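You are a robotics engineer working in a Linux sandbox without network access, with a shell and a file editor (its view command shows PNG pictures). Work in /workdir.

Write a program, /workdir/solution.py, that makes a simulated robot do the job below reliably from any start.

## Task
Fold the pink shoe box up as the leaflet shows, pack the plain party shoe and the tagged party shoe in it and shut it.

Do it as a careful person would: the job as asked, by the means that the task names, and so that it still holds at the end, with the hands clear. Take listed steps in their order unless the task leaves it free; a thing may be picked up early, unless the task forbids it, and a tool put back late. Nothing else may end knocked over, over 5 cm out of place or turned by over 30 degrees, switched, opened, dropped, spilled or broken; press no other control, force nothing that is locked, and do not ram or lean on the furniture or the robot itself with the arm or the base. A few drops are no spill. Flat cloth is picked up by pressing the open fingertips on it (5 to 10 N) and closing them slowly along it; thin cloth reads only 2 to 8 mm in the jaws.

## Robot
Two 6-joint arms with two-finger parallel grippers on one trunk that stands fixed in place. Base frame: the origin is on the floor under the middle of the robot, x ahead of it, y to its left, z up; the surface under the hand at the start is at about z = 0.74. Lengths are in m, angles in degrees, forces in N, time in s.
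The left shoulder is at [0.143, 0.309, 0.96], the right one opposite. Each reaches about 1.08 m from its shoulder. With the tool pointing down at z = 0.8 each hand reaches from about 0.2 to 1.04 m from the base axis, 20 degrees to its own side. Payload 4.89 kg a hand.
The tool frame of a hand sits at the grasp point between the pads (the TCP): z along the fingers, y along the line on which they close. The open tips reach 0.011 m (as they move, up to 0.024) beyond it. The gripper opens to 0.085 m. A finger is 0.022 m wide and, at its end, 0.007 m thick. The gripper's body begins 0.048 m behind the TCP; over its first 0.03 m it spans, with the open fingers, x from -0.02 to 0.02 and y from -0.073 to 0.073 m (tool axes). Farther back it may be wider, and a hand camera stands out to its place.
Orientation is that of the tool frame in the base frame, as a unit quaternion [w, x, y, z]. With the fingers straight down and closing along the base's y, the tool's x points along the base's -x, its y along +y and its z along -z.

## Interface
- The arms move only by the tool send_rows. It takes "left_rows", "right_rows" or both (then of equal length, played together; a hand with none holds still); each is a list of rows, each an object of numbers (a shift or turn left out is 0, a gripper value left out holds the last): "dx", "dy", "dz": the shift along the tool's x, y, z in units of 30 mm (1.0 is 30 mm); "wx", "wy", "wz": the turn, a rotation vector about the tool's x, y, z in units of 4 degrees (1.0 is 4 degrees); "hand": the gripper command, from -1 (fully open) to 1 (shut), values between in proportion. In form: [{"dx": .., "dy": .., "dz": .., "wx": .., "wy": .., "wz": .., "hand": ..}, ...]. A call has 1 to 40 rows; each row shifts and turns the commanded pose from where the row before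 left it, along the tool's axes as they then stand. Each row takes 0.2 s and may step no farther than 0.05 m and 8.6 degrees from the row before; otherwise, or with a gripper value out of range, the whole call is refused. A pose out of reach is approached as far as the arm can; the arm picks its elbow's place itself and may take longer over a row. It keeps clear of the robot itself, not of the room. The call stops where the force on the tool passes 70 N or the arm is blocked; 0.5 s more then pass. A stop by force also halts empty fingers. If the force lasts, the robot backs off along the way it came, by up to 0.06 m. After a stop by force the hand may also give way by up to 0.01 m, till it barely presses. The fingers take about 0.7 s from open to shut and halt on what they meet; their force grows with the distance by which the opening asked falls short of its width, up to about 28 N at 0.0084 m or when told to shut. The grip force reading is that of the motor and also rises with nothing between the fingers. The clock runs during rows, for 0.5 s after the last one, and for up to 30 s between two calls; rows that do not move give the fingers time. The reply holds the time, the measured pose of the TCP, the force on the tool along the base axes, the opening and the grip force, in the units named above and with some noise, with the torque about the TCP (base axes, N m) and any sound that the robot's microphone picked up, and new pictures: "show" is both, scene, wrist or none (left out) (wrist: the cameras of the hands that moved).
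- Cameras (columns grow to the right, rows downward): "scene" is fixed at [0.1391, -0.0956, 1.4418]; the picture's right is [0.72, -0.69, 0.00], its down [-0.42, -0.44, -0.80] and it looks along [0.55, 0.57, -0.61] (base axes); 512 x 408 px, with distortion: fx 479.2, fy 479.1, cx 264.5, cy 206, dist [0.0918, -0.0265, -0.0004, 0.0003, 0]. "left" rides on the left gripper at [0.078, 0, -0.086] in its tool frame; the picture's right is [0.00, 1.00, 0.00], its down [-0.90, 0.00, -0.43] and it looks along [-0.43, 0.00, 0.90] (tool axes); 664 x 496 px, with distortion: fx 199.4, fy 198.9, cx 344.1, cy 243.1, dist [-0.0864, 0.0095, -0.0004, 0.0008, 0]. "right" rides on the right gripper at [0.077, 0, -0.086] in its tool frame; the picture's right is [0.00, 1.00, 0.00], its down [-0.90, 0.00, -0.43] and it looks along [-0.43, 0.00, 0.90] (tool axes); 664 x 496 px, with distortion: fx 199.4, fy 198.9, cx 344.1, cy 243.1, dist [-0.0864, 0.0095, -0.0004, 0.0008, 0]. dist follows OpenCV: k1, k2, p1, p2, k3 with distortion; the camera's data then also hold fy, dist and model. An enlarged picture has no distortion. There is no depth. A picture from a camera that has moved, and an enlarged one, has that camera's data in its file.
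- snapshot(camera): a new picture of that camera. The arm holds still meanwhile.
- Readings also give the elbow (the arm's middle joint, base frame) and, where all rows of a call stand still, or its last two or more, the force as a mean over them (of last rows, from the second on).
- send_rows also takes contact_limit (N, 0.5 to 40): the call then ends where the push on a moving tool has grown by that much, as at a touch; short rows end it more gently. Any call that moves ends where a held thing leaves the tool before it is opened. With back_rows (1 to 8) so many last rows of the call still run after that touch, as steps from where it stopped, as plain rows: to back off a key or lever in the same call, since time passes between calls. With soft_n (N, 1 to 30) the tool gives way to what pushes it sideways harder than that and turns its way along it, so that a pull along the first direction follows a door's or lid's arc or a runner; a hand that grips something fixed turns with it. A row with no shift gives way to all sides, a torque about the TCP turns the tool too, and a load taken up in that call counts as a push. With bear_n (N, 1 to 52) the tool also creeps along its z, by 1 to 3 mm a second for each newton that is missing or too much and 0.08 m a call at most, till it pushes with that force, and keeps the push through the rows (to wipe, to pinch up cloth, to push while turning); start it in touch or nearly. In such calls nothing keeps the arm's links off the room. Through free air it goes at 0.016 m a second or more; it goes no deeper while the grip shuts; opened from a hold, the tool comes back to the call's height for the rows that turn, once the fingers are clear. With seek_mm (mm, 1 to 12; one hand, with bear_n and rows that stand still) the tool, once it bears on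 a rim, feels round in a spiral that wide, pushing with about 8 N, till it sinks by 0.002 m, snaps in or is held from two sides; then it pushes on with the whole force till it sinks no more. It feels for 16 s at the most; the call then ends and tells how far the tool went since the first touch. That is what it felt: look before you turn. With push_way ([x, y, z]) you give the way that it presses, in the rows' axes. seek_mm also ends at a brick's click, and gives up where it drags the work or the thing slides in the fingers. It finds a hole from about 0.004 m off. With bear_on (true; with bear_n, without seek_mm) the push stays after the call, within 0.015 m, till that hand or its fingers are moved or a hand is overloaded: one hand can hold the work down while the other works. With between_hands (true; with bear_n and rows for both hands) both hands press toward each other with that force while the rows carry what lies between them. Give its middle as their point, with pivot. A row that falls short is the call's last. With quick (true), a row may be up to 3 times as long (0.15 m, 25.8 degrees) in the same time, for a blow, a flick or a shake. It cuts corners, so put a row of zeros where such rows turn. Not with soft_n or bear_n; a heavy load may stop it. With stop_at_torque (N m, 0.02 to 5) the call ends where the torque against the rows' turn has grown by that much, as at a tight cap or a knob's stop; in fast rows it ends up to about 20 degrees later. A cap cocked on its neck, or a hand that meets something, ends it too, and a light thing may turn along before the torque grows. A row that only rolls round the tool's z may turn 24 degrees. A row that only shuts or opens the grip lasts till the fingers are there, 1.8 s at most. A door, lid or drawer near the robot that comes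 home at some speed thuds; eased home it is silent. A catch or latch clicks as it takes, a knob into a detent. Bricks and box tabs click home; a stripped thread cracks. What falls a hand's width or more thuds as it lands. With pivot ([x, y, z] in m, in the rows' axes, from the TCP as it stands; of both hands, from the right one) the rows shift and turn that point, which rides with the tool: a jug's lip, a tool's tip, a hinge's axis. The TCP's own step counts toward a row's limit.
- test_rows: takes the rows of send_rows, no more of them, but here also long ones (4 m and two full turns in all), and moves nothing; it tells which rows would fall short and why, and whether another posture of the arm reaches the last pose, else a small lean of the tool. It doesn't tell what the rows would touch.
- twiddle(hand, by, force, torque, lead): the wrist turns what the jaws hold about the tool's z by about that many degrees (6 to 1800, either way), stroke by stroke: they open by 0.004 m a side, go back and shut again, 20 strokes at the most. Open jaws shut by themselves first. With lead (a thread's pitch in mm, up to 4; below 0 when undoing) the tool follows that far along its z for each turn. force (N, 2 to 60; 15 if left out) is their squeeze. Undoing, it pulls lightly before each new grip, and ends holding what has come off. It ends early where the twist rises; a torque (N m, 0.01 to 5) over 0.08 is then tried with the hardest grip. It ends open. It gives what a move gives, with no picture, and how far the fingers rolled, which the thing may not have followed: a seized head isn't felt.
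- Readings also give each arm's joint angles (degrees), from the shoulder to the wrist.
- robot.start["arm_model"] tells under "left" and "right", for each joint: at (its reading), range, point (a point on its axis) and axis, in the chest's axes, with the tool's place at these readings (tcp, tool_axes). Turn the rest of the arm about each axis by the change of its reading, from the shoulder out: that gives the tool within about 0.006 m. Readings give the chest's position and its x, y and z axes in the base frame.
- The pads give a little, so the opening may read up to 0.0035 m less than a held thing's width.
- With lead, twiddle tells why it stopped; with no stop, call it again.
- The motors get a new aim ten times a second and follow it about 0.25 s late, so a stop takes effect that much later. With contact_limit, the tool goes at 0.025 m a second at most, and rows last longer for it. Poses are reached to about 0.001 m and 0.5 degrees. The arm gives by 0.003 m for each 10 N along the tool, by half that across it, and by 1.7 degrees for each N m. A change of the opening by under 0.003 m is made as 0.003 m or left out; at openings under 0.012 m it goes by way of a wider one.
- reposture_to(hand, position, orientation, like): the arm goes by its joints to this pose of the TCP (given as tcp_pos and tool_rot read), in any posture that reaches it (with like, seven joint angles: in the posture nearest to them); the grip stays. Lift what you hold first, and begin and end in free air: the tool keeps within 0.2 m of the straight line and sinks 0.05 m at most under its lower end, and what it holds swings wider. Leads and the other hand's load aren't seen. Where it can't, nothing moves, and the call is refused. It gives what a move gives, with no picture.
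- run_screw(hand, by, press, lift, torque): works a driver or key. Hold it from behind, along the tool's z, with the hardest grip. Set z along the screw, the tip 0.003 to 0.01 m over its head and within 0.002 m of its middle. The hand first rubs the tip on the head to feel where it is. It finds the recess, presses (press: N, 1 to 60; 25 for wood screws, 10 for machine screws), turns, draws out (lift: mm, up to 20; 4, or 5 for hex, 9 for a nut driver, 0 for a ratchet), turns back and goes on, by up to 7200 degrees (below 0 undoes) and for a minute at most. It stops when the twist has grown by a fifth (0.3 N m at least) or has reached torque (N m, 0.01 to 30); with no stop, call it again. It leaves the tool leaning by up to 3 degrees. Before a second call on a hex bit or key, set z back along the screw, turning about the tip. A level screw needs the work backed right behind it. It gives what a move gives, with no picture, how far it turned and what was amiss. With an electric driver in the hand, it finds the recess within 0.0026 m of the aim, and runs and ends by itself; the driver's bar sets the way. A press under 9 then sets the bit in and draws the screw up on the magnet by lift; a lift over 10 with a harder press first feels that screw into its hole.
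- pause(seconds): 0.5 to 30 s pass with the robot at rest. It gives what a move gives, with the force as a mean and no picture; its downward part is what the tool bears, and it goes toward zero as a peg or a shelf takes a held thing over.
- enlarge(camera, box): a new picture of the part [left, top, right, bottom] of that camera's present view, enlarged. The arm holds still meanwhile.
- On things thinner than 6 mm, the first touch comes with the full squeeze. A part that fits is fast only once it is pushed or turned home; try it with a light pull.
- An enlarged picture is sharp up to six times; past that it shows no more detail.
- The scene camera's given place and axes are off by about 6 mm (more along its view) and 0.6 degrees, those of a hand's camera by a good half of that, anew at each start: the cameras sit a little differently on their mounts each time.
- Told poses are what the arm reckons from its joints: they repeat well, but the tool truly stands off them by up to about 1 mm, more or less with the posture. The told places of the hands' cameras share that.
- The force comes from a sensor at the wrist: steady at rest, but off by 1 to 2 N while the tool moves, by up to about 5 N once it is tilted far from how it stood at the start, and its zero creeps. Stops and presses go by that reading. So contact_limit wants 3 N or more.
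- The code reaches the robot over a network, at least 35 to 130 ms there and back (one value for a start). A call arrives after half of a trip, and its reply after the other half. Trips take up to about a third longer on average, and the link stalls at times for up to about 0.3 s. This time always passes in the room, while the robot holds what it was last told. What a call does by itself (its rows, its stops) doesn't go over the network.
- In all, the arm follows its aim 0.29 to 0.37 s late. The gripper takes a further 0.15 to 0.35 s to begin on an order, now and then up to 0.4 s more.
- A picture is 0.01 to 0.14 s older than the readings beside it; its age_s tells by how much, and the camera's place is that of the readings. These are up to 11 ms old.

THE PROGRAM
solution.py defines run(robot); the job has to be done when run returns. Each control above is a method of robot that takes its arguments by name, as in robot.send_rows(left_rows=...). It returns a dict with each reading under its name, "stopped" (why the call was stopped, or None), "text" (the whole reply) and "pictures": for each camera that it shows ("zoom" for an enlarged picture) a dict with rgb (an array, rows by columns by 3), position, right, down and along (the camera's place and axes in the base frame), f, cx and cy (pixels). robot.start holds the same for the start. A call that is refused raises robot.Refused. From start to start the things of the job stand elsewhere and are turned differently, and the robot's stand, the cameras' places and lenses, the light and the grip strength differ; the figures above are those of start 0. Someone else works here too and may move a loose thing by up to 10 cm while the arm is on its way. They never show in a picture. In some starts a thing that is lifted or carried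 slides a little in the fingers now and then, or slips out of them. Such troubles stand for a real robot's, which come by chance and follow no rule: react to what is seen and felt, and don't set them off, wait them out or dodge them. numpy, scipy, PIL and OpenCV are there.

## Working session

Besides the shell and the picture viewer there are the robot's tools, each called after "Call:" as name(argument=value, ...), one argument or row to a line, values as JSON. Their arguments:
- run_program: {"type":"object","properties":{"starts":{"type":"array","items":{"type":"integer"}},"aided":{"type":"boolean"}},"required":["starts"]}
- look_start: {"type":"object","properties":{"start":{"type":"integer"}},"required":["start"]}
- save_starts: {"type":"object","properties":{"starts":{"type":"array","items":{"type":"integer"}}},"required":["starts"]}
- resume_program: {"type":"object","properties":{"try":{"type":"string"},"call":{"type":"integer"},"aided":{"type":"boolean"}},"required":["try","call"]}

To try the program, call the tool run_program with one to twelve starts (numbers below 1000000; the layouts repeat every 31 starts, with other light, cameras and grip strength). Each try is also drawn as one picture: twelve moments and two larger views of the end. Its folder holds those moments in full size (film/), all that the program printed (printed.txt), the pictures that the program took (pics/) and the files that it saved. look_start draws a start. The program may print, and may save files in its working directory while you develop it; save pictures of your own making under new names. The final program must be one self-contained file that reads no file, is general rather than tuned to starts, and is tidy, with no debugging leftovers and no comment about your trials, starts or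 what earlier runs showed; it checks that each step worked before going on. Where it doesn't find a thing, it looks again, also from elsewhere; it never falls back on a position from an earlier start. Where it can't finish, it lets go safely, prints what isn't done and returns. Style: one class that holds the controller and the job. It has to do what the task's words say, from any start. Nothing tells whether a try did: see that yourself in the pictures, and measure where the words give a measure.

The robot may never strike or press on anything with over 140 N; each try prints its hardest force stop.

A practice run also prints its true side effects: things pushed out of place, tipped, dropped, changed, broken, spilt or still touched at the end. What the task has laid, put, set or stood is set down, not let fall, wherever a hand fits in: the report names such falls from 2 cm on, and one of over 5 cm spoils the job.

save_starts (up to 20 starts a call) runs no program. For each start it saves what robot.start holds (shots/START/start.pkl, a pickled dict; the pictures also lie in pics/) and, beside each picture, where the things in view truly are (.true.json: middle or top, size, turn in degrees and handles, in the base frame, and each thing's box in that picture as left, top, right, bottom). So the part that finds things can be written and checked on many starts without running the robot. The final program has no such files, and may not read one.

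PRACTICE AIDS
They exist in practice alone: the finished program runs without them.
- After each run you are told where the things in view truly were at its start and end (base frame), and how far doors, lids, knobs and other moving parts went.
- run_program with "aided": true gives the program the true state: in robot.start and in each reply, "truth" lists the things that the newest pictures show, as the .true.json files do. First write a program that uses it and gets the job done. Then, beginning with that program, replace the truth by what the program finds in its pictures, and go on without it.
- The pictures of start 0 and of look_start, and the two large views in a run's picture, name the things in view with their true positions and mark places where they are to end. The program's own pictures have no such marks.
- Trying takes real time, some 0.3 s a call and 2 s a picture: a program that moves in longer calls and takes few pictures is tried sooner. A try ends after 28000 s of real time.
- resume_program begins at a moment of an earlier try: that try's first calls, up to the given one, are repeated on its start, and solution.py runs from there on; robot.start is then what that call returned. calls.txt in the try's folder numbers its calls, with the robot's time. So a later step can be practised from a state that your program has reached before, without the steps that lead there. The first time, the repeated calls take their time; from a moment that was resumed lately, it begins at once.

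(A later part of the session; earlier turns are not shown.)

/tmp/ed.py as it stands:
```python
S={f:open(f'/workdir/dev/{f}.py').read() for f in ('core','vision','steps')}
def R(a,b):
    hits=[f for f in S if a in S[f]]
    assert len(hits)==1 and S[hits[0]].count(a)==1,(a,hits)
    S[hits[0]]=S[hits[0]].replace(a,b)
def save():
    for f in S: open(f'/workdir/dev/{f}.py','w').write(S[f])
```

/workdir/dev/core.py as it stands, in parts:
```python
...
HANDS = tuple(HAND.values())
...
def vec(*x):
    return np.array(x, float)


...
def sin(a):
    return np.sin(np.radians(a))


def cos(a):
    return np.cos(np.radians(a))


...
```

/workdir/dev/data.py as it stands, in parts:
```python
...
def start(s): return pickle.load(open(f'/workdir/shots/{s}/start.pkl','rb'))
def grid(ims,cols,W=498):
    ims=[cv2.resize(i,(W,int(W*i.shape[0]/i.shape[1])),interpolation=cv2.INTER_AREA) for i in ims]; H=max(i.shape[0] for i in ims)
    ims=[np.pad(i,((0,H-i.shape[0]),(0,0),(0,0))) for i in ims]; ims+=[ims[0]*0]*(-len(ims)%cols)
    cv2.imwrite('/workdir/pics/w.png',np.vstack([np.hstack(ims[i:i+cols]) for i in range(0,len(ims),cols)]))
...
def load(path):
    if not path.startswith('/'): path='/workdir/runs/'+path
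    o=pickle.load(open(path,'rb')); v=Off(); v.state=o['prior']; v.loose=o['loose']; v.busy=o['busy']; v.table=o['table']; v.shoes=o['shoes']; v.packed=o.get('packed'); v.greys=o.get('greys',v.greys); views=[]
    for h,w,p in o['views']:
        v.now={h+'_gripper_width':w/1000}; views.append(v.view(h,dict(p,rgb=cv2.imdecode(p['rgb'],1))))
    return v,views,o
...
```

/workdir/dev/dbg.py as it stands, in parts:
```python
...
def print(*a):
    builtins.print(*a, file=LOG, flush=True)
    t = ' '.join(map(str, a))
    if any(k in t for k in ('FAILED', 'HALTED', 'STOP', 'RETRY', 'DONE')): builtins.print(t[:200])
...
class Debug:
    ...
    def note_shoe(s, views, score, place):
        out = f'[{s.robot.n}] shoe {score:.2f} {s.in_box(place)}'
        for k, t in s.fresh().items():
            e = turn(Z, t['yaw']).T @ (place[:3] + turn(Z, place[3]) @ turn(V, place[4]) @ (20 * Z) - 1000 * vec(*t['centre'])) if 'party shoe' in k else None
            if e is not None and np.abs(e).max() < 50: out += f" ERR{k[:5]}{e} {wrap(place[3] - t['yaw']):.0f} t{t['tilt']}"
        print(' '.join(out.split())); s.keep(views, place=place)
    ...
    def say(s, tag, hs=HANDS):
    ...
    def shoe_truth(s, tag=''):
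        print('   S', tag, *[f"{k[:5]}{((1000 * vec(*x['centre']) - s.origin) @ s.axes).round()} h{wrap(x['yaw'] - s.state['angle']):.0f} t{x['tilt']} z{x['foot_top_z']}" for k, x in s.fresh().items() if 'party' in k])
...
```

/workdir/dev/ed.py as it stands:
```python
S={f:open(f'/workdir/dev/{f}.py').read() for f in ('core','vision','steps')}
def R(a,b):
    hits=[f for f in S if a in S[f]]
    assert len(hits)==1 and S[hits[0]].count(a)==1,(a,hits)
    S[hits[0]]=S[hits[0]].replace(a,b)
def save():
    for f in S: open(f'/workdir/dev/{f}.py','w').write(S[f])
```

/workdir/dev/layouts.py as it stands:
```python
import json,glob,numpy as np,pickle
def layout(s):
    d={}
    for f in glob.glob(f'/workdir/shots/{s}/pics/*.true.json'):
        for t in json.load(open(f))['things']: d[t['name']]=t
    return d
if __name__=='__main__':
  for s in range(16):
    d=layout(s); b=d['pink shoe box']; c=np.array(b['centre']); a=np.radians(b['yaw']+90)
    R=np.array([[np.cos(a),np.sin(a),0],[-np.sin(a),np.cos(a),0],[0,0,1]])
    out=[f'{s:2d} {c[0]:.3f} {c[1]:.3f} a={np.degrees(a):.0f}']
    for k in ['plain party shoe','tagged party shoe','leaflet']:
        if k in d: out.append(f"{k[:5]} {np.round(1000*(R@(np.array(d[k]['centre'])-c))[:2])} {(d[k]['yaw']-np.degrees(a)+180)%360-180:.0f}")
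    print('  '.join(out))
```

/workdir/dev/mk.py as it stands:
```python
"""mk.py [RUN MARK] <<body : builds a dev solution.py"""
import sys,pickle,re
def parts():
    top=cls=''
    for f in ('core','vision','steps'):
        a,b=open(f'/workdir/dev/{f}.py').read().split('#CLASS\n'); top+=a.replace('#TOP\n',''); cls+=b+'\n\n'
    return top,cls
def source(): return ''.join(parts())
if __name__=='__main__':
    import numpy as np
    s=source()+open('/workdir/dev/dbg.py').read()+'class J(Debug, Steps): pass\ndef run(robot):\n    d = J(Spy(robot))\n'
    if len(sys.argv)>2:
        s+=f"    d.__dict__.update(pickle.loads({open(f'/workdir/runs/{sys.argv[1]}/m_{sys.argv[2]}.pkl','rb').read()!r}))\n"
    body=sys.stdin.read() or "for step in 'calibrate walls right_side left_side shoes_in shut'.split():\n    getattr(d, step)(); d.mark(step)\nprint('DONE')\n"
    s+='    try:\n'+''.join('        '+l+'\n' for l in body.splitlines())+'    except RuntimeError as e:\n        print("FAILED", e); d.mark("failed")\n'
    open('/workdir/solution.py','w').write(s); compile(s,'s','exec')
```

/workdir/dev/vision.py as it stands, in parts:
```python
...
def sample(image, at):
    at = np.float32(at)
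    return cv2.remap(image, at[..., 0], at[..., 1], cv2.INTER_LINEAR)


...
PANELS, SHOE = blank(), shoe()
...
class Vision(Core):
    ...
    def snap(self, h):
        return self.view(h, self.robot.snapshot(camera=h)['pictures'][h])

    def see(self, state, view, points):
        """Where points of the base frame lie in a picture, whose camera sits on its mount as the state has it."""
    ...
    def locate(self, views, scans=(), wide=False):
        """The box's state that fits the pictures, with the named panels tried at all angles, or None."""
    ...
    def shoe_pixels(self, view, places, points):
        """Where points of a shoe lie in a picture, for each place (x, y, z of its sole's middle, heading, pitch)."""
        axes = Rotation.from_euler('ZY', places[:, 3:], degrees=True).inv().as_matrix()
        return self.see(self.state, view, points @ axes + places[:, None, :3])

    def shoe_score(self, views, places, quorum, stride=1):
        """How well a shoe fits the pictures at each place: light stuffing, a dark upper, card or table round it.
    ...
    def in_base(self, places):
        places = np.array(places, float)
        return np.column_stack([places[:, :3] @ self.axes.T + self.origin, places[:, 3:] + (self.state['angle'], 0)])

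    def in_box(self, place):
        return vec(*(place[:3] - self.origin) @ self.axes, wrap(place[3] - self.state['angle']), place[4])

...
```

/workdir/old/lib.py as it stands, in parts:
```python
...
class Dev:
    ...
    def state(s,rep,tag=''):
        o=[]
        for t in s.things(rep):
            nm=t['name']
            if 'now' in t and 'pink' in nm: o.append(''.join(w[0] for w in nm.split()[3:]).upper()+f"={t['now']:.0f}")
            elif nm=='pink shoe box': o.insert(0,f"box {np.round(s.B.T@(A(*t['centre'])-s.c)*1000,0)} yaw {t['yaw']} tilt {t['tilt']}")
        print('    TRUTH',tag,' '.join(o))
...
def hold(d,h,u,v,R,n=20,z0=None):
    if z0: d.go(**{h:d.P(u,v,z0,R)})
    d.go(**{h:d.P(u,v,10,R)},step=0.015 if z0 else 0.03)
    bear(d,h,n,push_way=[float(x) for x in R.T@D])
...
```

```bash
cd /workdir/dev; python3 - <<'EOF'
from ed import *
R("(pink | table) & ~white])), (0, 0), 1)","(pink | table) & ~glare])), (0, 0), 1)")
R("[0.5, 1, -1, 0], -0.3)\n","[0.15, 1, -1, 0], -0.3)\n        top = np.select([white, pink | table, glare], [0, 1, 0], -1) * np.float32(clear)\n")
R("""                    fair=clear * ~white, evidence=np.float32(evidence * clear), maps""","""                    fair=clear * ~white, evidence=np.float32(evidence * clear), top=np.float32(top),
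                    maps""")
R("""        votes = sum(sample(view['fair'] * (view['maps'][..., 2] - 0.5), self.see(self.state, view, grid + self.origin))
                    for view in views)""","""        votes = sum(sample(view['top'], self.see(self.state, view, grid + self.origin)) for view in views)""")
R("-1) * np.float32(clear)\n","-1)\n")
R("top=np.float32(top),","top=np.float32(top * clear),")
save()
EOF
cp ../runs/086_start17/m_calibrate.pkl ../runs/086_start19/
sed -i 's/for s,p in zip(HAND,sh) if s in m\[.shoes.\]\],flush/for s,p in zip(HAND,sh) if s in m["shoes"]].__repr__().replace("array","").replace(" ",""),flush/' gain.py
export OMP_NUM_THREADS=1 OPENBLAS_NUM_THREADS=1; python3 gain.py 0 086_start19 | grep -v "'L'"; echo; python3 gain.py 300 | cut -c1-170 | head -60
```

```text
081_start34/b_017 cal 0.94 [2165 2244] [ 0.9 -0.6  0. ] table [0. 0. 0. 0.] [([-0.,0.1,0.]),([0.,0.,0.])]
081_start38/b_017 cal 0.83 [1992 2205] [1.4 0.4 0.2] table [ 0.1  0.   0.  -4. ] [([0.4,0.6,-0.]),([-334.7,273.3,-172.])]
081_start38/b_193 ok [426 601] e 5.3 0.2 []
081_start43/b_017 cal 0.86 [2039 2195] [-1.  -0.3  0.1] table [0. 0. 0. 4.] [([0.3,-0.3,0.]),([-0.1,-1.4,-1.6])]
081_start43/b_203 ok [432 545] e 4.1 0.9 []
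081_start43/b_271 ok [416 585] e 4.6 0.6 []
081_start44/b_017 cal 0.94 [2218 2270] [-0.9 -0.2 -0.3] table [ 0.7 -4.  -4.  -4. ] [([-0.1,-0.5,0.]),([0.2,-0.2,-360.8])]
081_start44/b_320 ok [280 323] e 3.5 0.6 []
086_start17/b_017 cal 0.97 [2215 2250] [-1.   0.8  0.1] table [0. 0. 0. 0.] [([-0.,0.,0.]),([0.,-0.,0.])]
072_start62/b_017 cal 0.97 [2129 2167] [-0.9 -0.6  0.4] table [0. 0. 0. 0.] [([-0.3,-0.5,0.]),([-0.,0.,0.])]
086_start19/b_036 cal 0.81 [2019 2162] [ 1.   0.2 -0.4] table [-0. 20. 52. 56.] [([-4.,61.7,-11.2]),([-33.6,13.8,19.2])]
086_start19/b_017 cal 0.69 [1961 2159] [ 0.9 -0.  -0.3] table [ 0.9 20.  48.  52. ] [([-4.7,62.7,-11.2]),([-32.1,14.8,19.2])]
086_start19/b_055 cal 0.83 [1952 2119] [ 1.2  0.4 -0.3] table [ 0.8 16.  48.  52. ] [([-4.2,62.6,-11.2]),([-32.5,13.9,19.2])]
241 e,ea,es,ratio pct 5/50/95: [[0.34, 1.03, 2.11], [0.02, 0.27, 0.69], [0.0, 0.0, 4.64], [0.75, 0.88, 0.96]]

081_start34/b_017 cal 0.79 [2011 2235] [ 0.5 -0.7  0.1] table [ 1.5 -4.  -8.  -8. ] [([0.5,-0.1,0.]),([-0.7,0.2,0.8])]
081_start34/b_313 ok [636 785] e 0.6 0.5 [('L', 88, 87), ('T', 82, 82), ('LW', 65, 88), ('RW', 88, 88)]
081_start38/b_017 cal 0.72 [1335 1561] [0.5 0.5 0. ] table [  0.7   0.    0.  -28. ] [([0.1,0.5,-0.8]),([-0.2,-0.3,0.8])]
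081_start38/b_100 ok [212 293] e 1.2 0.3 [('RBE', -18, 91)]
081_start38/b_106 ok [233 310] e 0.9 0.2 [('RFE', -3, 94)]
081_start38/b_130 ok [425 598] e 0.7 0.1 [('RO', 35, 90)]
081_start38/b_221 ok [255 321] e 3.2 0.4 []
081_start38/b_300 ok [456 572] e 1.2 0.4 [('L', 87, 87), ('T', 90, 82), ('LW', 62, 88), ('RW', 88, 89)]
081_start43/b_017 cal 0.59 [1541 2126] [-1.4 -1.2 -0. ] table [  1.4   4.   -8.  -12. ] [([-0.3,-0.,-0.8]),([42.8,-49.6,-217.6])]
081_start43/b_111 ok [318 393] e 1.7 0.4 [('RBE', 132, 92)]
081_start43/b_117 ok [314 347] e 1.3 0.4 [('RFE', 132, 94)]
081_start43/b_142 ok [457 738] e 0.3 0.2 [('RO', 48, 90)]
081_start43/b_310 ok [542 693] e 1.7 0.7 [('L', 89, 88), ('T', 83, 82), ('LW', 66, 88), ('RW', 66, 88)]
081_start44/b_017 cal 0.64 [1789 2236] [-1.8 -0.4 -0.1] table [ 1.6 -8.  -8.  -8. ] [([0.7,0.6,0.]),([0.2,-4.8,-7.2])]
081_start44/b_117 ok [335 375] e 1.0 0.0 [('RFE', 134, 94)]
081_start44/b_338 ok [468 636] e 2.2 0.2 [('L', 86, 90), ('T', 90, 82), ('LW', 62, 88), ('RW', 88, 88)]
086_start17/b_017 cal 0.72 [1976 2256] [-1.3  0.8  0.1] table [ 0.7  0.   0.  -4. ] [([1.,0.1,-0.8]),([-338.1,256.1,-198.4])]
086_start17/b_222 ok [185 292] e 5.2 0.1 []
086_start17/b_311 ok [580 731] e 0.9 0.3 [('L', 88, 90), ('T', 90, 90), ('LW', 65, 88), ('RW', 88, 89)]
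072_start62/b_017 cal 0.75 [1865 2106] [-0.9 -0.9  0.4] table [-0.7 -4.   8.   0. ] [([3.,2.7,1.6]),([0.4,-0.2,-0.8])]
072_start62/b_113 ok [262 312] e 1.4 0.3 [('RFE', 125, 91)]
072_start62/b_302 ok [611 738] e 0.9 0.2 [('L', 87, 87), ('T', 82, 81), ('LW', 64, 88), ('RW', 65, 88)]
072_start62/b_312 ok [611 717] e 0.4 0.1 [('L', 88, 87), ('T', 82, 81), ('LW', 65, 88), ('RW', 88, 88)]
072_start62/b_322 ok [608 716] e 0.7 0.3 [('L', 87, 87), ('T', 82, 90), ('LW', 65, 88), ('RW', 88, 88)]
241 e,ea,es,ratio pct 5/50/95: [[0.28, 1.08, 2.45], [0.03, 0.3, 0.67], [0.0, 0.0, 22.63], [0.68, 0.77, 0.88]]
```

```bash
cd /workdir/dev; cp vision.py /tmp/vision_try.py; python3 - <<'EOF'
from ed import *
R('''        burnt = np.clip((sharp[..., 2] - 236) / 16, 0, 1)
        sharp += burnt[..., None] * (sharp[..., 1:2] * np.float32([1.3, 1, 1.17]) - sharp)
''','')
R('''        pink, glare, white = (tint > 0.19) & (light > 55), soft[..., 0] > 257, cv2.blur(burnt, (3, 3)) > 0.5
''','''        pink, glare = (tint > 0.19) & (light > 55), soft.max(2) > 257
''')
R("np.select([white, pink, table, glare | (light < 55)], [0.15, 1, -1, 0], -0.3)\n        top = np.select([white, pink | table, glare], [0, 1, 0], -1)\n","np.select([pink, table, glare | (light < 55)], [1, -1, 0], -0.3)\n")
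R("""        return dict(view, hand=h, tint=tint, light=light, magenta=sharp @ np.float32([1, -2, 1]), clear=clear, cut=cut,
                    fair=clear * ~white, evidence=np.float32(evidence * clear), top=np.float32(top * clear),
                    maps=np.dstack([np.log(light), ground]))""","""        burnt = np.clip((sharp[..., 2] - 236) / 16, 0, 1)
        magenta = np.maximum(sharp @ np.float32([1, -2, 1]), 200 * burnt - 100)
        burnt = cv2.GaussianBlur(burnt, (0, 0), 1)
        return dict(view, hand=h, tint=np.maximum(tint, 0.8 * burnt - 0.4), light=light, magenta=magenta, burnt=burnt,
                    clear=clear, fair=clear * ~glare, cut=cut, evidence=np.float32(evidence * clear),
                    maps=np.dstack([np.log(light), ground]))""")
R("""        votes = sum(sample(view['top'], self.see(self.state, view, grid + self.origin)) for view in views)""","""        votes = sum(sample(view['fair'] * (view['maps'][..., 2] - 0.5), self.see(self.state, view, grid + self.origin))
                    for view in views)""")
R('''        due &= (sample(view['fair'], near)[:, 2] > 0.9) & (sample(view['maps'][..., 1] * view['clear'], near)[:, 0] > 0.5)''',
'''        due &= sample(view['maps'][..., 1] * view['clear'], near)[:, 0] > 0.5
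        due &= sample(view['burnt'], near)[:, 2] < 0.3''')
R('''What is burnt out to white may be
        card, and is given the card's hue.''','''For finding edges, what is burnt
        out to white is given the card's hue.''')
save()
EOF
export OMP_NUM_THREADS=1 OPENBLAS_NUM_THREADS=1; python3 gain.py 0 086_start19 | grep -v "'L'" | cut -c1-130; echo; python3 gain.py 300 | grep -v "'L', 8" | cut -c1-130 | head -60
```

```text
081_start34/b_017 cal 0.94 [2246 2329] [ 0.9 -0.6  0. ] table [0. 0. 0. 0.] [([0.6,-0.2,0.]),([-0.4,-0.2,0.])]
081_start38/b_017 cal 0.85 [1999 2251] [1.4 0.4 0.2] table [0. 0. 0. 0.] [([0.2,0.4,0.]),([1.5,-0.8,-0.8])]
081_start38/b_193 ok [424 603] e 5.3 0.2 []
081_start43/b_017 cal 0.86 [2120 2283] [-1.  -0.3  0.1] table [0. 0. 0. 4.] [([0.3,-0.3,0.]),([-0.1,-1.4,-0.8])]
081_start43/b_203 ok [432 545] e 4.1 0.9 []
081_start43/b_271 ok [422 588] e 4.4 0.4 []
081_start44/b_017 cal 0.93 [2299 2358] [-0.9 -0.2 -0.3] table [ 0.7 -4.  -4.  -4. ] [([-0.1,-0.6,0.]),([0.2,-0.2,-360.])]
081_start44/b_320 ok [288 334] e 3.5 0.7 []
086_start17/b_017 cal 0.96 [2313 2353] [-1.   0.8  0.1] table [0. 0. 0. 0.] [([0.,0.,0.]),([0.,0.,0.])]
072_start62/b_017 cal 0.97 [2202 2243] [-0.9 -0.6  0.4] table [0. 0. 0. 0.] [([-0.,0.,0.]),([0.,0.,0.])]
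086_start19/b_036 cal 0.84 [2035 2191] [ 0.9  0.2 -0.4] table [-0. 20. 52. 60.] [([-4.6,61.9,-11.2]),([-32.8,13.7,18.4])]
086_start19/b_017 cal 0.87 [2007 2124] [ 0.8 -0.  -0.3] table [ 0.1 20.  52.  60. ] [([-5.1,61.7,-11.2]),([-33.6,13.7,20.])]
086_start19/b_055 cal 0.72 [1964 2143] [ 1.1  0.2 -0.3] table [ 0.1 20.  52.  60. ] [([-5.2,62.2,-11.2]),([-33.4,14.,20.])]
241 e,ea,es,ratio pct 5/50/95: [[0.34, 1.03, 2.12], [0.02, 0.26, 0.69], [0.0, 0.0, 4.65], [0.74, 0.88, 0.96]]

081_start34/b_017 cal 0.76 [2015 2320] [ 0.4 -0.7  0.1] table [ 1.5  0.  -8.  -8. ] [([0.9,1.,-0.8]),([0.1,-1.2,-0.8])]
081_start34/b_206 ok [363 562] e 3.8 0.1 []
081_start38/b_017 cal 0.63 [1306 1606] [0.6 0.3 0.2] table [ 0.  4.  4. -8.] [([-0.,0.8,-0.8]),([-1.2,0.2,-0.8])]
081_start38/b_106 ok [243 321] e 0.8 0.3 [('RFE', 116, 94)]
081_start43/b_017 cal 0.5 [1481 2180] [-1.2 -1.1 -0.1] table [-0.2  0.   0.  68. ] [([-0.3,0.3,-0.8]),([50.4,-51.1,-206.4])]
081_start43/b_111 ok [246 286] e 1.9 0.4 [('RBE', 66, 92)]
081_start43/b_117 ok [309 352] e 1.4 0.4 [('RFE', 122, 94)]
081_start44/b_017 cal 0.56 [1764 2309] [-1.8 -0.4 -0.1] table [ 0.1 -4.   0.  12. ] [([1.,0.4,0.]),([-0.,-5.5,-8.])]
081_start44/b_117 ok [339 378] e 1.3 0.0 [('RFE', 122, 94)]
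081_start44/b_133 ok [478 640] e 1.2 0.3 [('RO', 90, 1)]
081_start44/b_135 ok [423 622] e 1.0 0.2 [('RO', 103, 1), ('RT', 18, 1), ('RI', 18, 1)]
081_start44/b_320 ok [192 241] e 3.1 0.2 []
086_start17/b_017 cal 0.7 [2006 2349] [-1.4  0.8  0.1] table [-0.  0.  4.  0.] [([0.7,-0.1,-0.8]),([-0.7,-2.4,0.])]
086_start17/b_222 ok [176 283] e 5.3 0.2 []
086_start17/b_229 ok [456 670] e 5.0 0.3 []
072_start62/b_017 cal 0.73 [1896 2169] [-0.9 -0.8  0.4] table [0. 0. 4. 0.] [([2.6,2.4,1.6]),([1.4,0.9,-0.8])]
072_start62/b_215 NONE [120 164] e 1.1 0.4 []
241 e,ea,es,ratio pct 5/50/95: [[0.34, 1.12, 2.56], [0.04, 0.3, 0.67], [0.0, 0.0, 22.1], [0.67, 0.78, 0.86]]
```

```bash
cd /workdir/dev; python3 - <<'EOF'
from ed import *
R("counts[:, 0] > 0.6 * counts[:, 1]","counts[:, 0] > 0.45 * counts[:, 1]"); save()
import pickle
b=pickle.load(open('/workdir/runs/086_start17/b_255.pkl','rb')) if 0 else None
import glob
f=[x for x in sorted(glob.glob('/workdir/runs/086_start17/b_*.pkl')) if 246<int(x[-7:-4])<252][0]; b=pickle.load(open(f,'rb')); print(f,b['packed'])
st=dict(b['state'],x=661.,y=-9.,angle=-46.); print({k:b['state'][k] for k in('x','y','angle')})
pickle.dump(dict(state=st, loose=b['loose'], busy=b['busy'], table=b['table'], shoes=b['shoes'], packed=b['packed'], greys=b['greys']), open('/workdir/runs/085_start17/m_x.pkl','wb'))
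EOF
cd ..; python3 dev/mk.py 085_start17 x <<'EOF'
d.say('STOP now')
views = [d.snap(h) for h in HANDS]; d.state = d.locate(views[:1]); d.note_shoe(views, 0, d.in_base([(-29, 0, 84, 90, 0)])[0]); d.shoe_truth()
d.say('STOP now')
EOF
```

```text
/workdir/runs/086_start17/b_249.pkl [ 34.55322409   8.76587032   2.6        -86.           0.        ]
{'x': np.float64(636.3332261080986), 'y': np.float64(-5.256759727676129), 'angle': np.float64(-46.49029617568864)}
```

Call:
resume_program(
  try="085_start17",
  call=246,
  aided=true,
)

```text
start 17: the program ran to its end; ended at 573 s after 2 calls; force stops 0; side effects: party shoe right is still touched; picture: runs/090_start17/film.png
truly, at the start (base frame, m): pink shoe box middle [0.71, 0.009, 0.741], turned -141.0 degrees; plain party shoe middle [1.001, -0.032, 0.76], turned -38.0 degrees; pink shoe box inside top [0.712, 0.006, 0.743], turned -141.0 degrees; tagged party shoe middle [0.686, -0.334, 0.76], turned -64.0 degrees; pink shoe box right inner wall middle [0.547, -0.122, 0.741], turned to 0.0 degrees (shut 90.0, open 0.0); pink shoe box right back ear middle [0.666, -0.153, 0.741], turned to 0.0 degrees (shut 90.0, open 0.0); pink shoe box right wall top middle [0.574, -0.101, 0.741], turned to 0.0 degrees (shut 90.0, open 0.0); pink shoe box front wall middle [0.647, 0.087, 0.741], turned to 0.0 degrees (shut 90.0, open 0.0); pink shoe box right outer wall middle [0.601, -0.079, 0.741], turned to 0.0 degrees (shut 90.0, open 0.0); pink shoe box right lid wing middle [0.743, -0.223, 0.741], turned to 0.0 degrees (shut 90.0, open 0.0); pink shoe box left front ear middle [0.753, 0.172, 0.741], turned to -0.0 degrees (shut 90.0, open 0.0); pink shoe box right front ear middle [0.542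, 0.001, 0.741], turned to -0.0 degrees (shut 90.0, open 0.0); steel shank middle [0.557, -0.524, 0.779], turned 135.0 degrees; pink shoe box left outer wall middle [0.819, 0.097, 0.741], turned to 0.0 degrees (shut 90.0, open 0.0); pink shoe box left wall top middle [0.846, 0.119, 0.741], turned to 0.0 degrees (shut 90.0, open 0.0); leather sole middle [0.474, -0.552, 0.782], turned 135.0 degrees
truly, at the end (base frame, m): pink shoe box middle [0.636, -0.007, 0.741], turned -132.0 degrees; plain party shoe middle [0.665, -0.031, 0.763], turned -131.0 degrees; pink shoe box inside top [0.639, -0.01, 0.743], turned -132.0 degrees; tagged party shoe middle [0.641, 0.055, 0.84], turned 52.0 degrees; pink shoe box front wall middle [0.584, 0.039, 0.773], turned to 89.0 degrees (shut 90.0, open 0.0); pink shoe box lid middle [0.688, -0.053, 0.872], turned to 0.4 degrees (shut 90.0, open 0.0); pink shoe box right wall top middle [0.567, -0.086, 0.805], turned to 87.8 degrees (shut 90.0, open 0.0); pink shoe box right inner wall middle [0.569, -0.083, 0.774], turned to 91.5 degrees (shut 90.0, open 0.0); pink shoe box left wall top middle [0.706, 0.071, 0.805], turned to 89.1 degrees (shut 90.0, open 0.0); pink shoe box back wall middle [0.688, -0.053, 0.773], turned to 89.6 degrees (shut 90.0, open 0.0); pink shoe box right outer wall middle [0.564, -0.089, 0.773], turned to 89.6 degrees (shut 90.0, open 0.0); pink shoe box left inner wall middle [0.704, 0.069, 0.774], turned to 90.2 degrees (shut 90.0, open 0.0); pink shoe box tuck flap middle [0.688, -0.053, 0.967], turned to 1.0 degrees (shut 90.0, open 0.0); pink shoe box right lid wing middle [0.608, -0.144, 0.874], turned to 0.5 degrees (shut 90.0, open 0.0); pink shoe box left outer wall middle [0.708, 0.074, 0.773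], turned to 89.6 degrees (shut 90.0, open 0.0); pink shoe box left lid wing middle [0.769, 0.037, 0.874], turned to -0.9 degrees (shut 90.0, open 0.0)
truly, parts that move: pink shoe box right inner wall turns from 90 (shut) to 0 (open) degrees: 0 at the start, 0 to 123.5 on the way, 91.5 at the end; pink shoe box right back ear turns from 90 (shut) to 0 (open) degrees: 0 at the start, -60.3 to 153.5 on the way, 89.6 at the end; pink shoe box right wall top turns from 90 (shut) to 0 (open) degrees: 0 at the start, 0 to 89.6 on the way, 87.8 at the end; pink shoe box front wall turns from 90 (shut) to 0 (open) degrees: 0 at the start, 0 to 152.8 on the way, 89 at the end; pink shoe box right outer wall turns from 90 (shut) to 0 (open) degrees: 0 at the start, -0.1 to 90.5 on the way, 89.6 at the end; pink shoe box right lid wing turns from 90 (shut) to 0 (open) degrees: 0 at the start, 0 to 2.4 on the way, 0.5 at the end; pink shoe box left front ear turns from 90 (shut) to 0 (open) degrees: -0 at the start, -51.3 to 161.4 on the way, 89.6 at the end; pink shoe box right front ear turns from 90 (shut) to 0 (open) degrees: -0 at the start, -51.3 to 157.9 on the way, 89.6 at the end
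[0] STOP now |r [-52 -28 101] F[ 0 -1 -1] w39.6
[2] STOP now |r [-33 -9 101] F[-0 -1 -1] w39.6
```

```bash
cd /workdir; python3 dev/mk.py 085_start17 x <<'EOF'
d.state.update(x=636., y=-7., angle=-42.)
views = [d.snap(h) for h in HANDS]; d.note_shoe(views, 0, d.in_base([(-29, 0, 84, 90, 0)])[0])
print('STOP', d.now['right_tcp_pos'], d.now['right_gripper_width'], [(t['centre'], t['yaw']) for k, t in d.robot.truth.items() if 'tagged' in k])
EOF
```

```text
(no output)
```

Call:
resume_program(
  try="085_start17",
  call=244,
  aided=true,
)

```text
start 17: the program ran to its end; ended at 564 s after 2 calls; force stops 0; side effects: party shoe right is still touched; picture: runs/091_start17/film.png
truly, at the start (base frame, m): pink shoe box middle [0.71, 0.009, 0.741], turned -141.0 degrees; plain party shoe middle [1.001, -0.032, 0.76], turned -38.0 degrees; pink shoe box inside top [0.712, 0.006, 0.743], turned -141.0 degrees; tagged party shoe middle [0.686, -0.334, 0.76], turned -64.0 degrees; pink shoe box right inner wall middle [0.547, -0.122, 0.741], turned to 0.0 degrees (shut 90.0, open 0.0); pink shoe box right back ear middle [0.666, -0.153, 0.741], turned to 0.0 degrees (shut 90.0, open 0.0); pink shoe box right wall top middle [0.574, -0.101, 0.741], turned to 0.0 degrees (shut 90.0, open 0.0); pink shoe box front wall middle [0.647, 0.087, 0.741], turned to 0.0 degrees (shut 90.0, open 0.0); pink shoe box right outer wall middle [0.601, -0.079, 0.741], turned to 0.0 degrees (shut 90.0, open 0.0); pink shoe box right lid wing middle [0.743, -0.223, 0.741], turned to 0.0 degrees (shut 90.0, open 0.0); pink shoe box left front ear middle [0.753, 0.172, 0.741], turned to -0.0 degrees (shut 90.0, open 0.0); pink shoe box right front ear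 middle [0.542, 0.001, 0.741], turned to -0.0 degrees (shut 90.0, open 0.0); steel shank middle [0.557, -0.524, 0.779], turned 135.0 degrees; pink shoe box left outer wall middle [0.819, 0.097, 0.741], turned to 0.0 degrees (shut 90.0, open 0.0); pink shoe box left wall top middle [0.846, 0.119, 0.741], turned to 0.0 degrees (shut 90.0, open 0.0); leather sole middle [0.474, -0.552, 0.782], turned 135.0 degrees
truly, at the end (base frame, m): pink shoe box middle [0.631, -0.007, 0.741], turned -134.0 degrees; plain party shoe middle [0.659, -0.032, 0.763], turned -133.0 degrees; pink shoe box inside top [0.634, -0.01, 0.743], turned -134.0 degrees; tagged party shoe middle [0.717, -0.374, 0.76], turned -56.0 degrees; pink shoe box left lid wing middle [0.765, 0.031, 0.874], turned to -0.9 degrees (shut 90.0, open 0.0); pink shoe box right lid wing middle [0.597, -0.142, 0.874], turned to 0.7 degrees (shut 90.0, open 0.0); pink shoe box tuck flap middle [0.681, -0.055, 0.967], turned to 1.0 degrees (shut 90.0, open 0.0); steel shank middle [0.557, -0.524, 0.779], turned 135.0 degrees; pink shoe box left wall top middle [0.705, 0.068, 0.805], turned to 89.1 degrees (shut 90.0, open 0.0); pink shoe box back wall middle [0.681, -0.055, 0.773], turned to 89.6 degrees (shut 90.0, open 0.0); pink shoe box lid middle [0.681, -0.055, 0.872], turned to 0.4 degrees (shut 90.0, open 0.0); pink shoe box right outer wall middle [0.556, -0.085, 0.773], turned to 89.6 degrees (shut 90.0, open 0.0); pink shoe box right inner wall middle [0.561, -0.08, 0.774], turned to 91.5 degrees (shut 90.0, open 0.0); pink shoe box right wall top middle [0.558, -0.083, 0.805], turned to 87.8 degrees (shut 90.0, open 0.0); pink shoe box left outer wall middle [0.707, 0.071, 0.773], turned to 89.6 degrees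 (shut 90.0, open 0.0); pink shoe box left inner wall middle [0.702, 0.066, 0.774], turned to 90.2 degrees (shut 90.0, open 0.0)
truly, parts that move: pink shoe box right inner wall turns from 90 (shut) to 0 (open) degrees: 0 at the start, 0 to 123.5 on the way, 91.5 at the end; pink shoe box right back ear turns from 90 (shut) to 0 (open) degrees: 0 at the start, -60.3 to 153.5 on the way, 89.6 at the end; pink shoe box right wall top turns from 90 (shut) to 0 (open) degrees: 0 at the start, 0 to 89.6 on the way, 87.8 at the end; pink shoe box front wall turns from 90 (shut) to 0 (open) degrees: 0 at the start, 0 to 152.8 on the way, 89 at the end; pink shoe box right outer wall turns from 90 (shut) to 0 (open) degrees: 0 at the start, -0.1 to 90.5 on the way, 89.6 at the end; pink shoe box right lid wing turns from 90 (shut) to 0 (open) degrees: 0 at the start, 0 to 2.4 on the way, 0.7 at the end; pink shoe box left front ear turns from 90 (shut) to 0 (open) degrees: -0 at the start, -51.3 to 161.4 on the way, 89.6 at the end; pink shoe box right front ear turns from 90 (shut) to 0 (open) degrees: -0 at the start, -51.3 to 157.9 on the way, 89.6 at the end
STOP [0.6833, -0.3245, 0.7786] 0.04 [([0.717, -0.374, 0.76], -56.0)]
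```

```bash
cd /workdir/dev; python3 - <<'EOF'
from data import *
ims=[]
for f in ('091_start17/s_002.pkl','090_start17/s_002.pkl'):
    v,views,o=load(f); w=views[1]; t=o['things']['tagged party shoe']
    pl=vec(*(1000*np.array(t['centre'])-20*Z),t['yaw'],0); print(f,v.in_box(pl))
    im=np.uint8(255*(w['rgb'][:,:,::-1]/255)**.7).copy()
    for c,P in zip(((0,255,0),(0,0,255),(255,255,0)),SHOE.values()):
        for q in v.shoe_pixels(w,pl[None],P)[0]: cv2.circle(im,tuple(np.int32(q+.5)),1,c,-1)
    im[w['clear']==0]//=2
    ims.append(im[:400,130:560])
    d=vec(cos(pl[3]),sin(pl[3]),0,0,0)
    for packed in (v.packed,None):
        v.packed=packed; print(v.shoe_score([w],pl+np.arange(-60,61,10)[:,None]*d,.7), v.shoe_score(views[:1],pl+np.arange(-60,61,10)[:,None]*d,.7))
grid(ims,2,560)
EOF
```

```text
091_start17/s_002.pkl [ 305.8 -218.5    0.   -14.     0. ]
[-0.2 -0.1  0.   0.   0.   0.   0.   0.   0.   0.   0.   0.   0. ] [-0.8 -0.8 -0.8 -0.8 -0.8 -0.8 -0.8 -0.8 -0.8 -0.8 -0.8 -0.8 -0.8]
[-0.2 -0.1  0.   0.   0.   0.   0.   0.   0.   0.   0.   0.   0. ] [-0.8 -0.8 -0.8 -0.8 -0.8 -0.8 -0.8 -0.8 -0.8 -0.8 -0.8 -0.8 -0.8]
090_start17/s_002.pkl [-36.8  49.4  80.   93.5   0. ]
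[0. 0. 0. 0. 0. 0. 0. 0. 0. 0. 0. 0. 0.] [-0.1 -0.1  0.1  0.2  0.3  0.3  0.   0.   0.   0.   0.   0.   0. ]
[-0.2 -0.2 -0.   0.   0.   0.   0.   0.   0.   0.   0.   0.   0. ] [-0.6 -0.5 -0.3 -0.1  0.2  0.6  0.9  0.4  0.3  0.  -0.1 -0.1 -0.2]
```

View /workdir/pics/w.png

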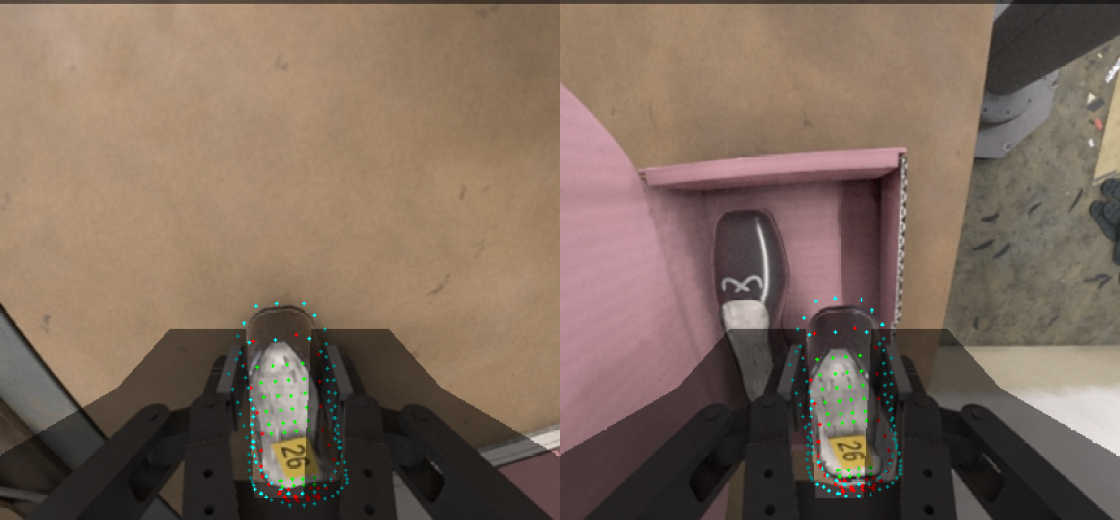

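```bash
cd /workdir/dev
python3 - <<'EOF'
from data import *
import re
seen={}
for f in sorted(glob.glob('/workdir/runs/0[6-9]*/m_calibrate.pkl')):
    s=int(re.search(r'start(\d+)',f).group(1))
    if s!=19: seen[s%31]=f
for L,f in sorted(seen.items()):
    m=pickle.load(open(f,'rb')); t=m['table']; d={}
    for s in (L,310+L,341+L,372+L): d.update(layout(s))
    lf=d.get('leaflet'); p=(1000*vec(*lf['centre'])-t['origin'])@t['axes'] if lf else np.zeros(3)
    print(L,t['origin'][:2].round(),'a%.0f'%m['state']['angle'],{k:round(float(t[k])) for k in('angle','front','back','left','right')},'leaf',p[:2].round(),'from front %.0f'%(p[0]-t['front']), lf and lf.get('size'))
EOF
```

```text
0 [548. 477.] a2 {'angle': 1, 'front': -176, 'back': 496, 'left': 460, 'right': -380} leaf [0. 0.] from front 176 None
1 [676. -88.] a-19 {'angle': -46, 'front': -168, 'back': 508, 'left': 480, 'right': -368} leaf [0. 0.] from front 168 None
2 [627. -86.] a-39 {'angle': -45, 'front': -180, 'back': 492, 'left': 456, 'right': -384} leaf [433.  -4.] from front 613 [0.42, 0.193, 0.265]
3 [615.   0.] a-71 {'angle': -45, 'front': -160, 'back': 540, 'left': 460, 'right': -384} leaf [463.   3.] from front 623 [0.42, 0.193, 0.265]
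5 [692.  69.] a-65 {'angle': -45, 'front': -164, 'back': 528, 'left': 456, 'right': -388} leaf [460. -51.] from front 624 [0.42, 0.193, 0.265]
6 [693.  46.] a-59 {'angle': -45, 'front': -180, 'back': 488, 'left': 472, 'right': -376} leaf [0. 0.] from front 180 None
7 [691.  -4.] a-54 {'angle': -46, 'front': -164, 'back': 512, 'left': 456, 'right': -368} leaf [442.  -9.] from front 606 [0.42, 0.193, 0.265]
8 [700. -57.] a-28 {'angle': -44, 'front': -160, 'back': 528, 'left': 432, 'right': -408} leaf [0. 0.] from front 160 None
9 [ 674. -139.] a-59 {'angle': -44, 'front': -152, 'back': 540, 'left': 464, 'right': -384} leaf [0. 0.] from front 152 None
10 [658. -12.] a-35 {'angle': -44, 'front': -148, 'back': 544, 'left': 476, 'right': -360} leaf [0. 0.] from front 148 None
11 [534. -46.] a-26 {'angle': -45, 'front': -140, 'back': 548, 'left': 496, 'right': -348} leaf [478.  34.] from front 618 [0.42, 0.193, 0.265]
12 [663.  11.] a-66 {'angle': -46, 'front': -140, 'back': 544, 'left': 468, 'right': -372} leaf [475.   4.] from front 615 [0.42, 0.193, 0.265]
13 [663. -38.] a-59 {'angle': -45, 'front': -172, 'back': 492, 'left': 448, 'right': -392} leaf [437.  13.] from front 609 [0.42, 0.193, 0.265]
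14 [704.  85.] a-53 {'angle': -46, 'front': -164, 'back': 532, 'left': 388, 'right': -460} leaf [ 462. -116.] from front 626 [0.42, 0.193, 0.265]
15 [628.  34.] a-30 {'angle': -44, 'front': -144, 'back': 536, 'left': 472, 'right': -372} leaf [469. -11.] from front 613 [0.42, 0.193, 0.265]
17 [709.  10.] a-51 {'angle': -45, 'front': -172, 'back': 520, 'left': 432, 'right': -412} leaf [0. 0.] from front 172 None
20 [372. 427.] a23 {'angle': 1, 'front': -148, 'back': 532, 'left': 464, 'right': -376} leaf [0. 0.] from front 148 None
```

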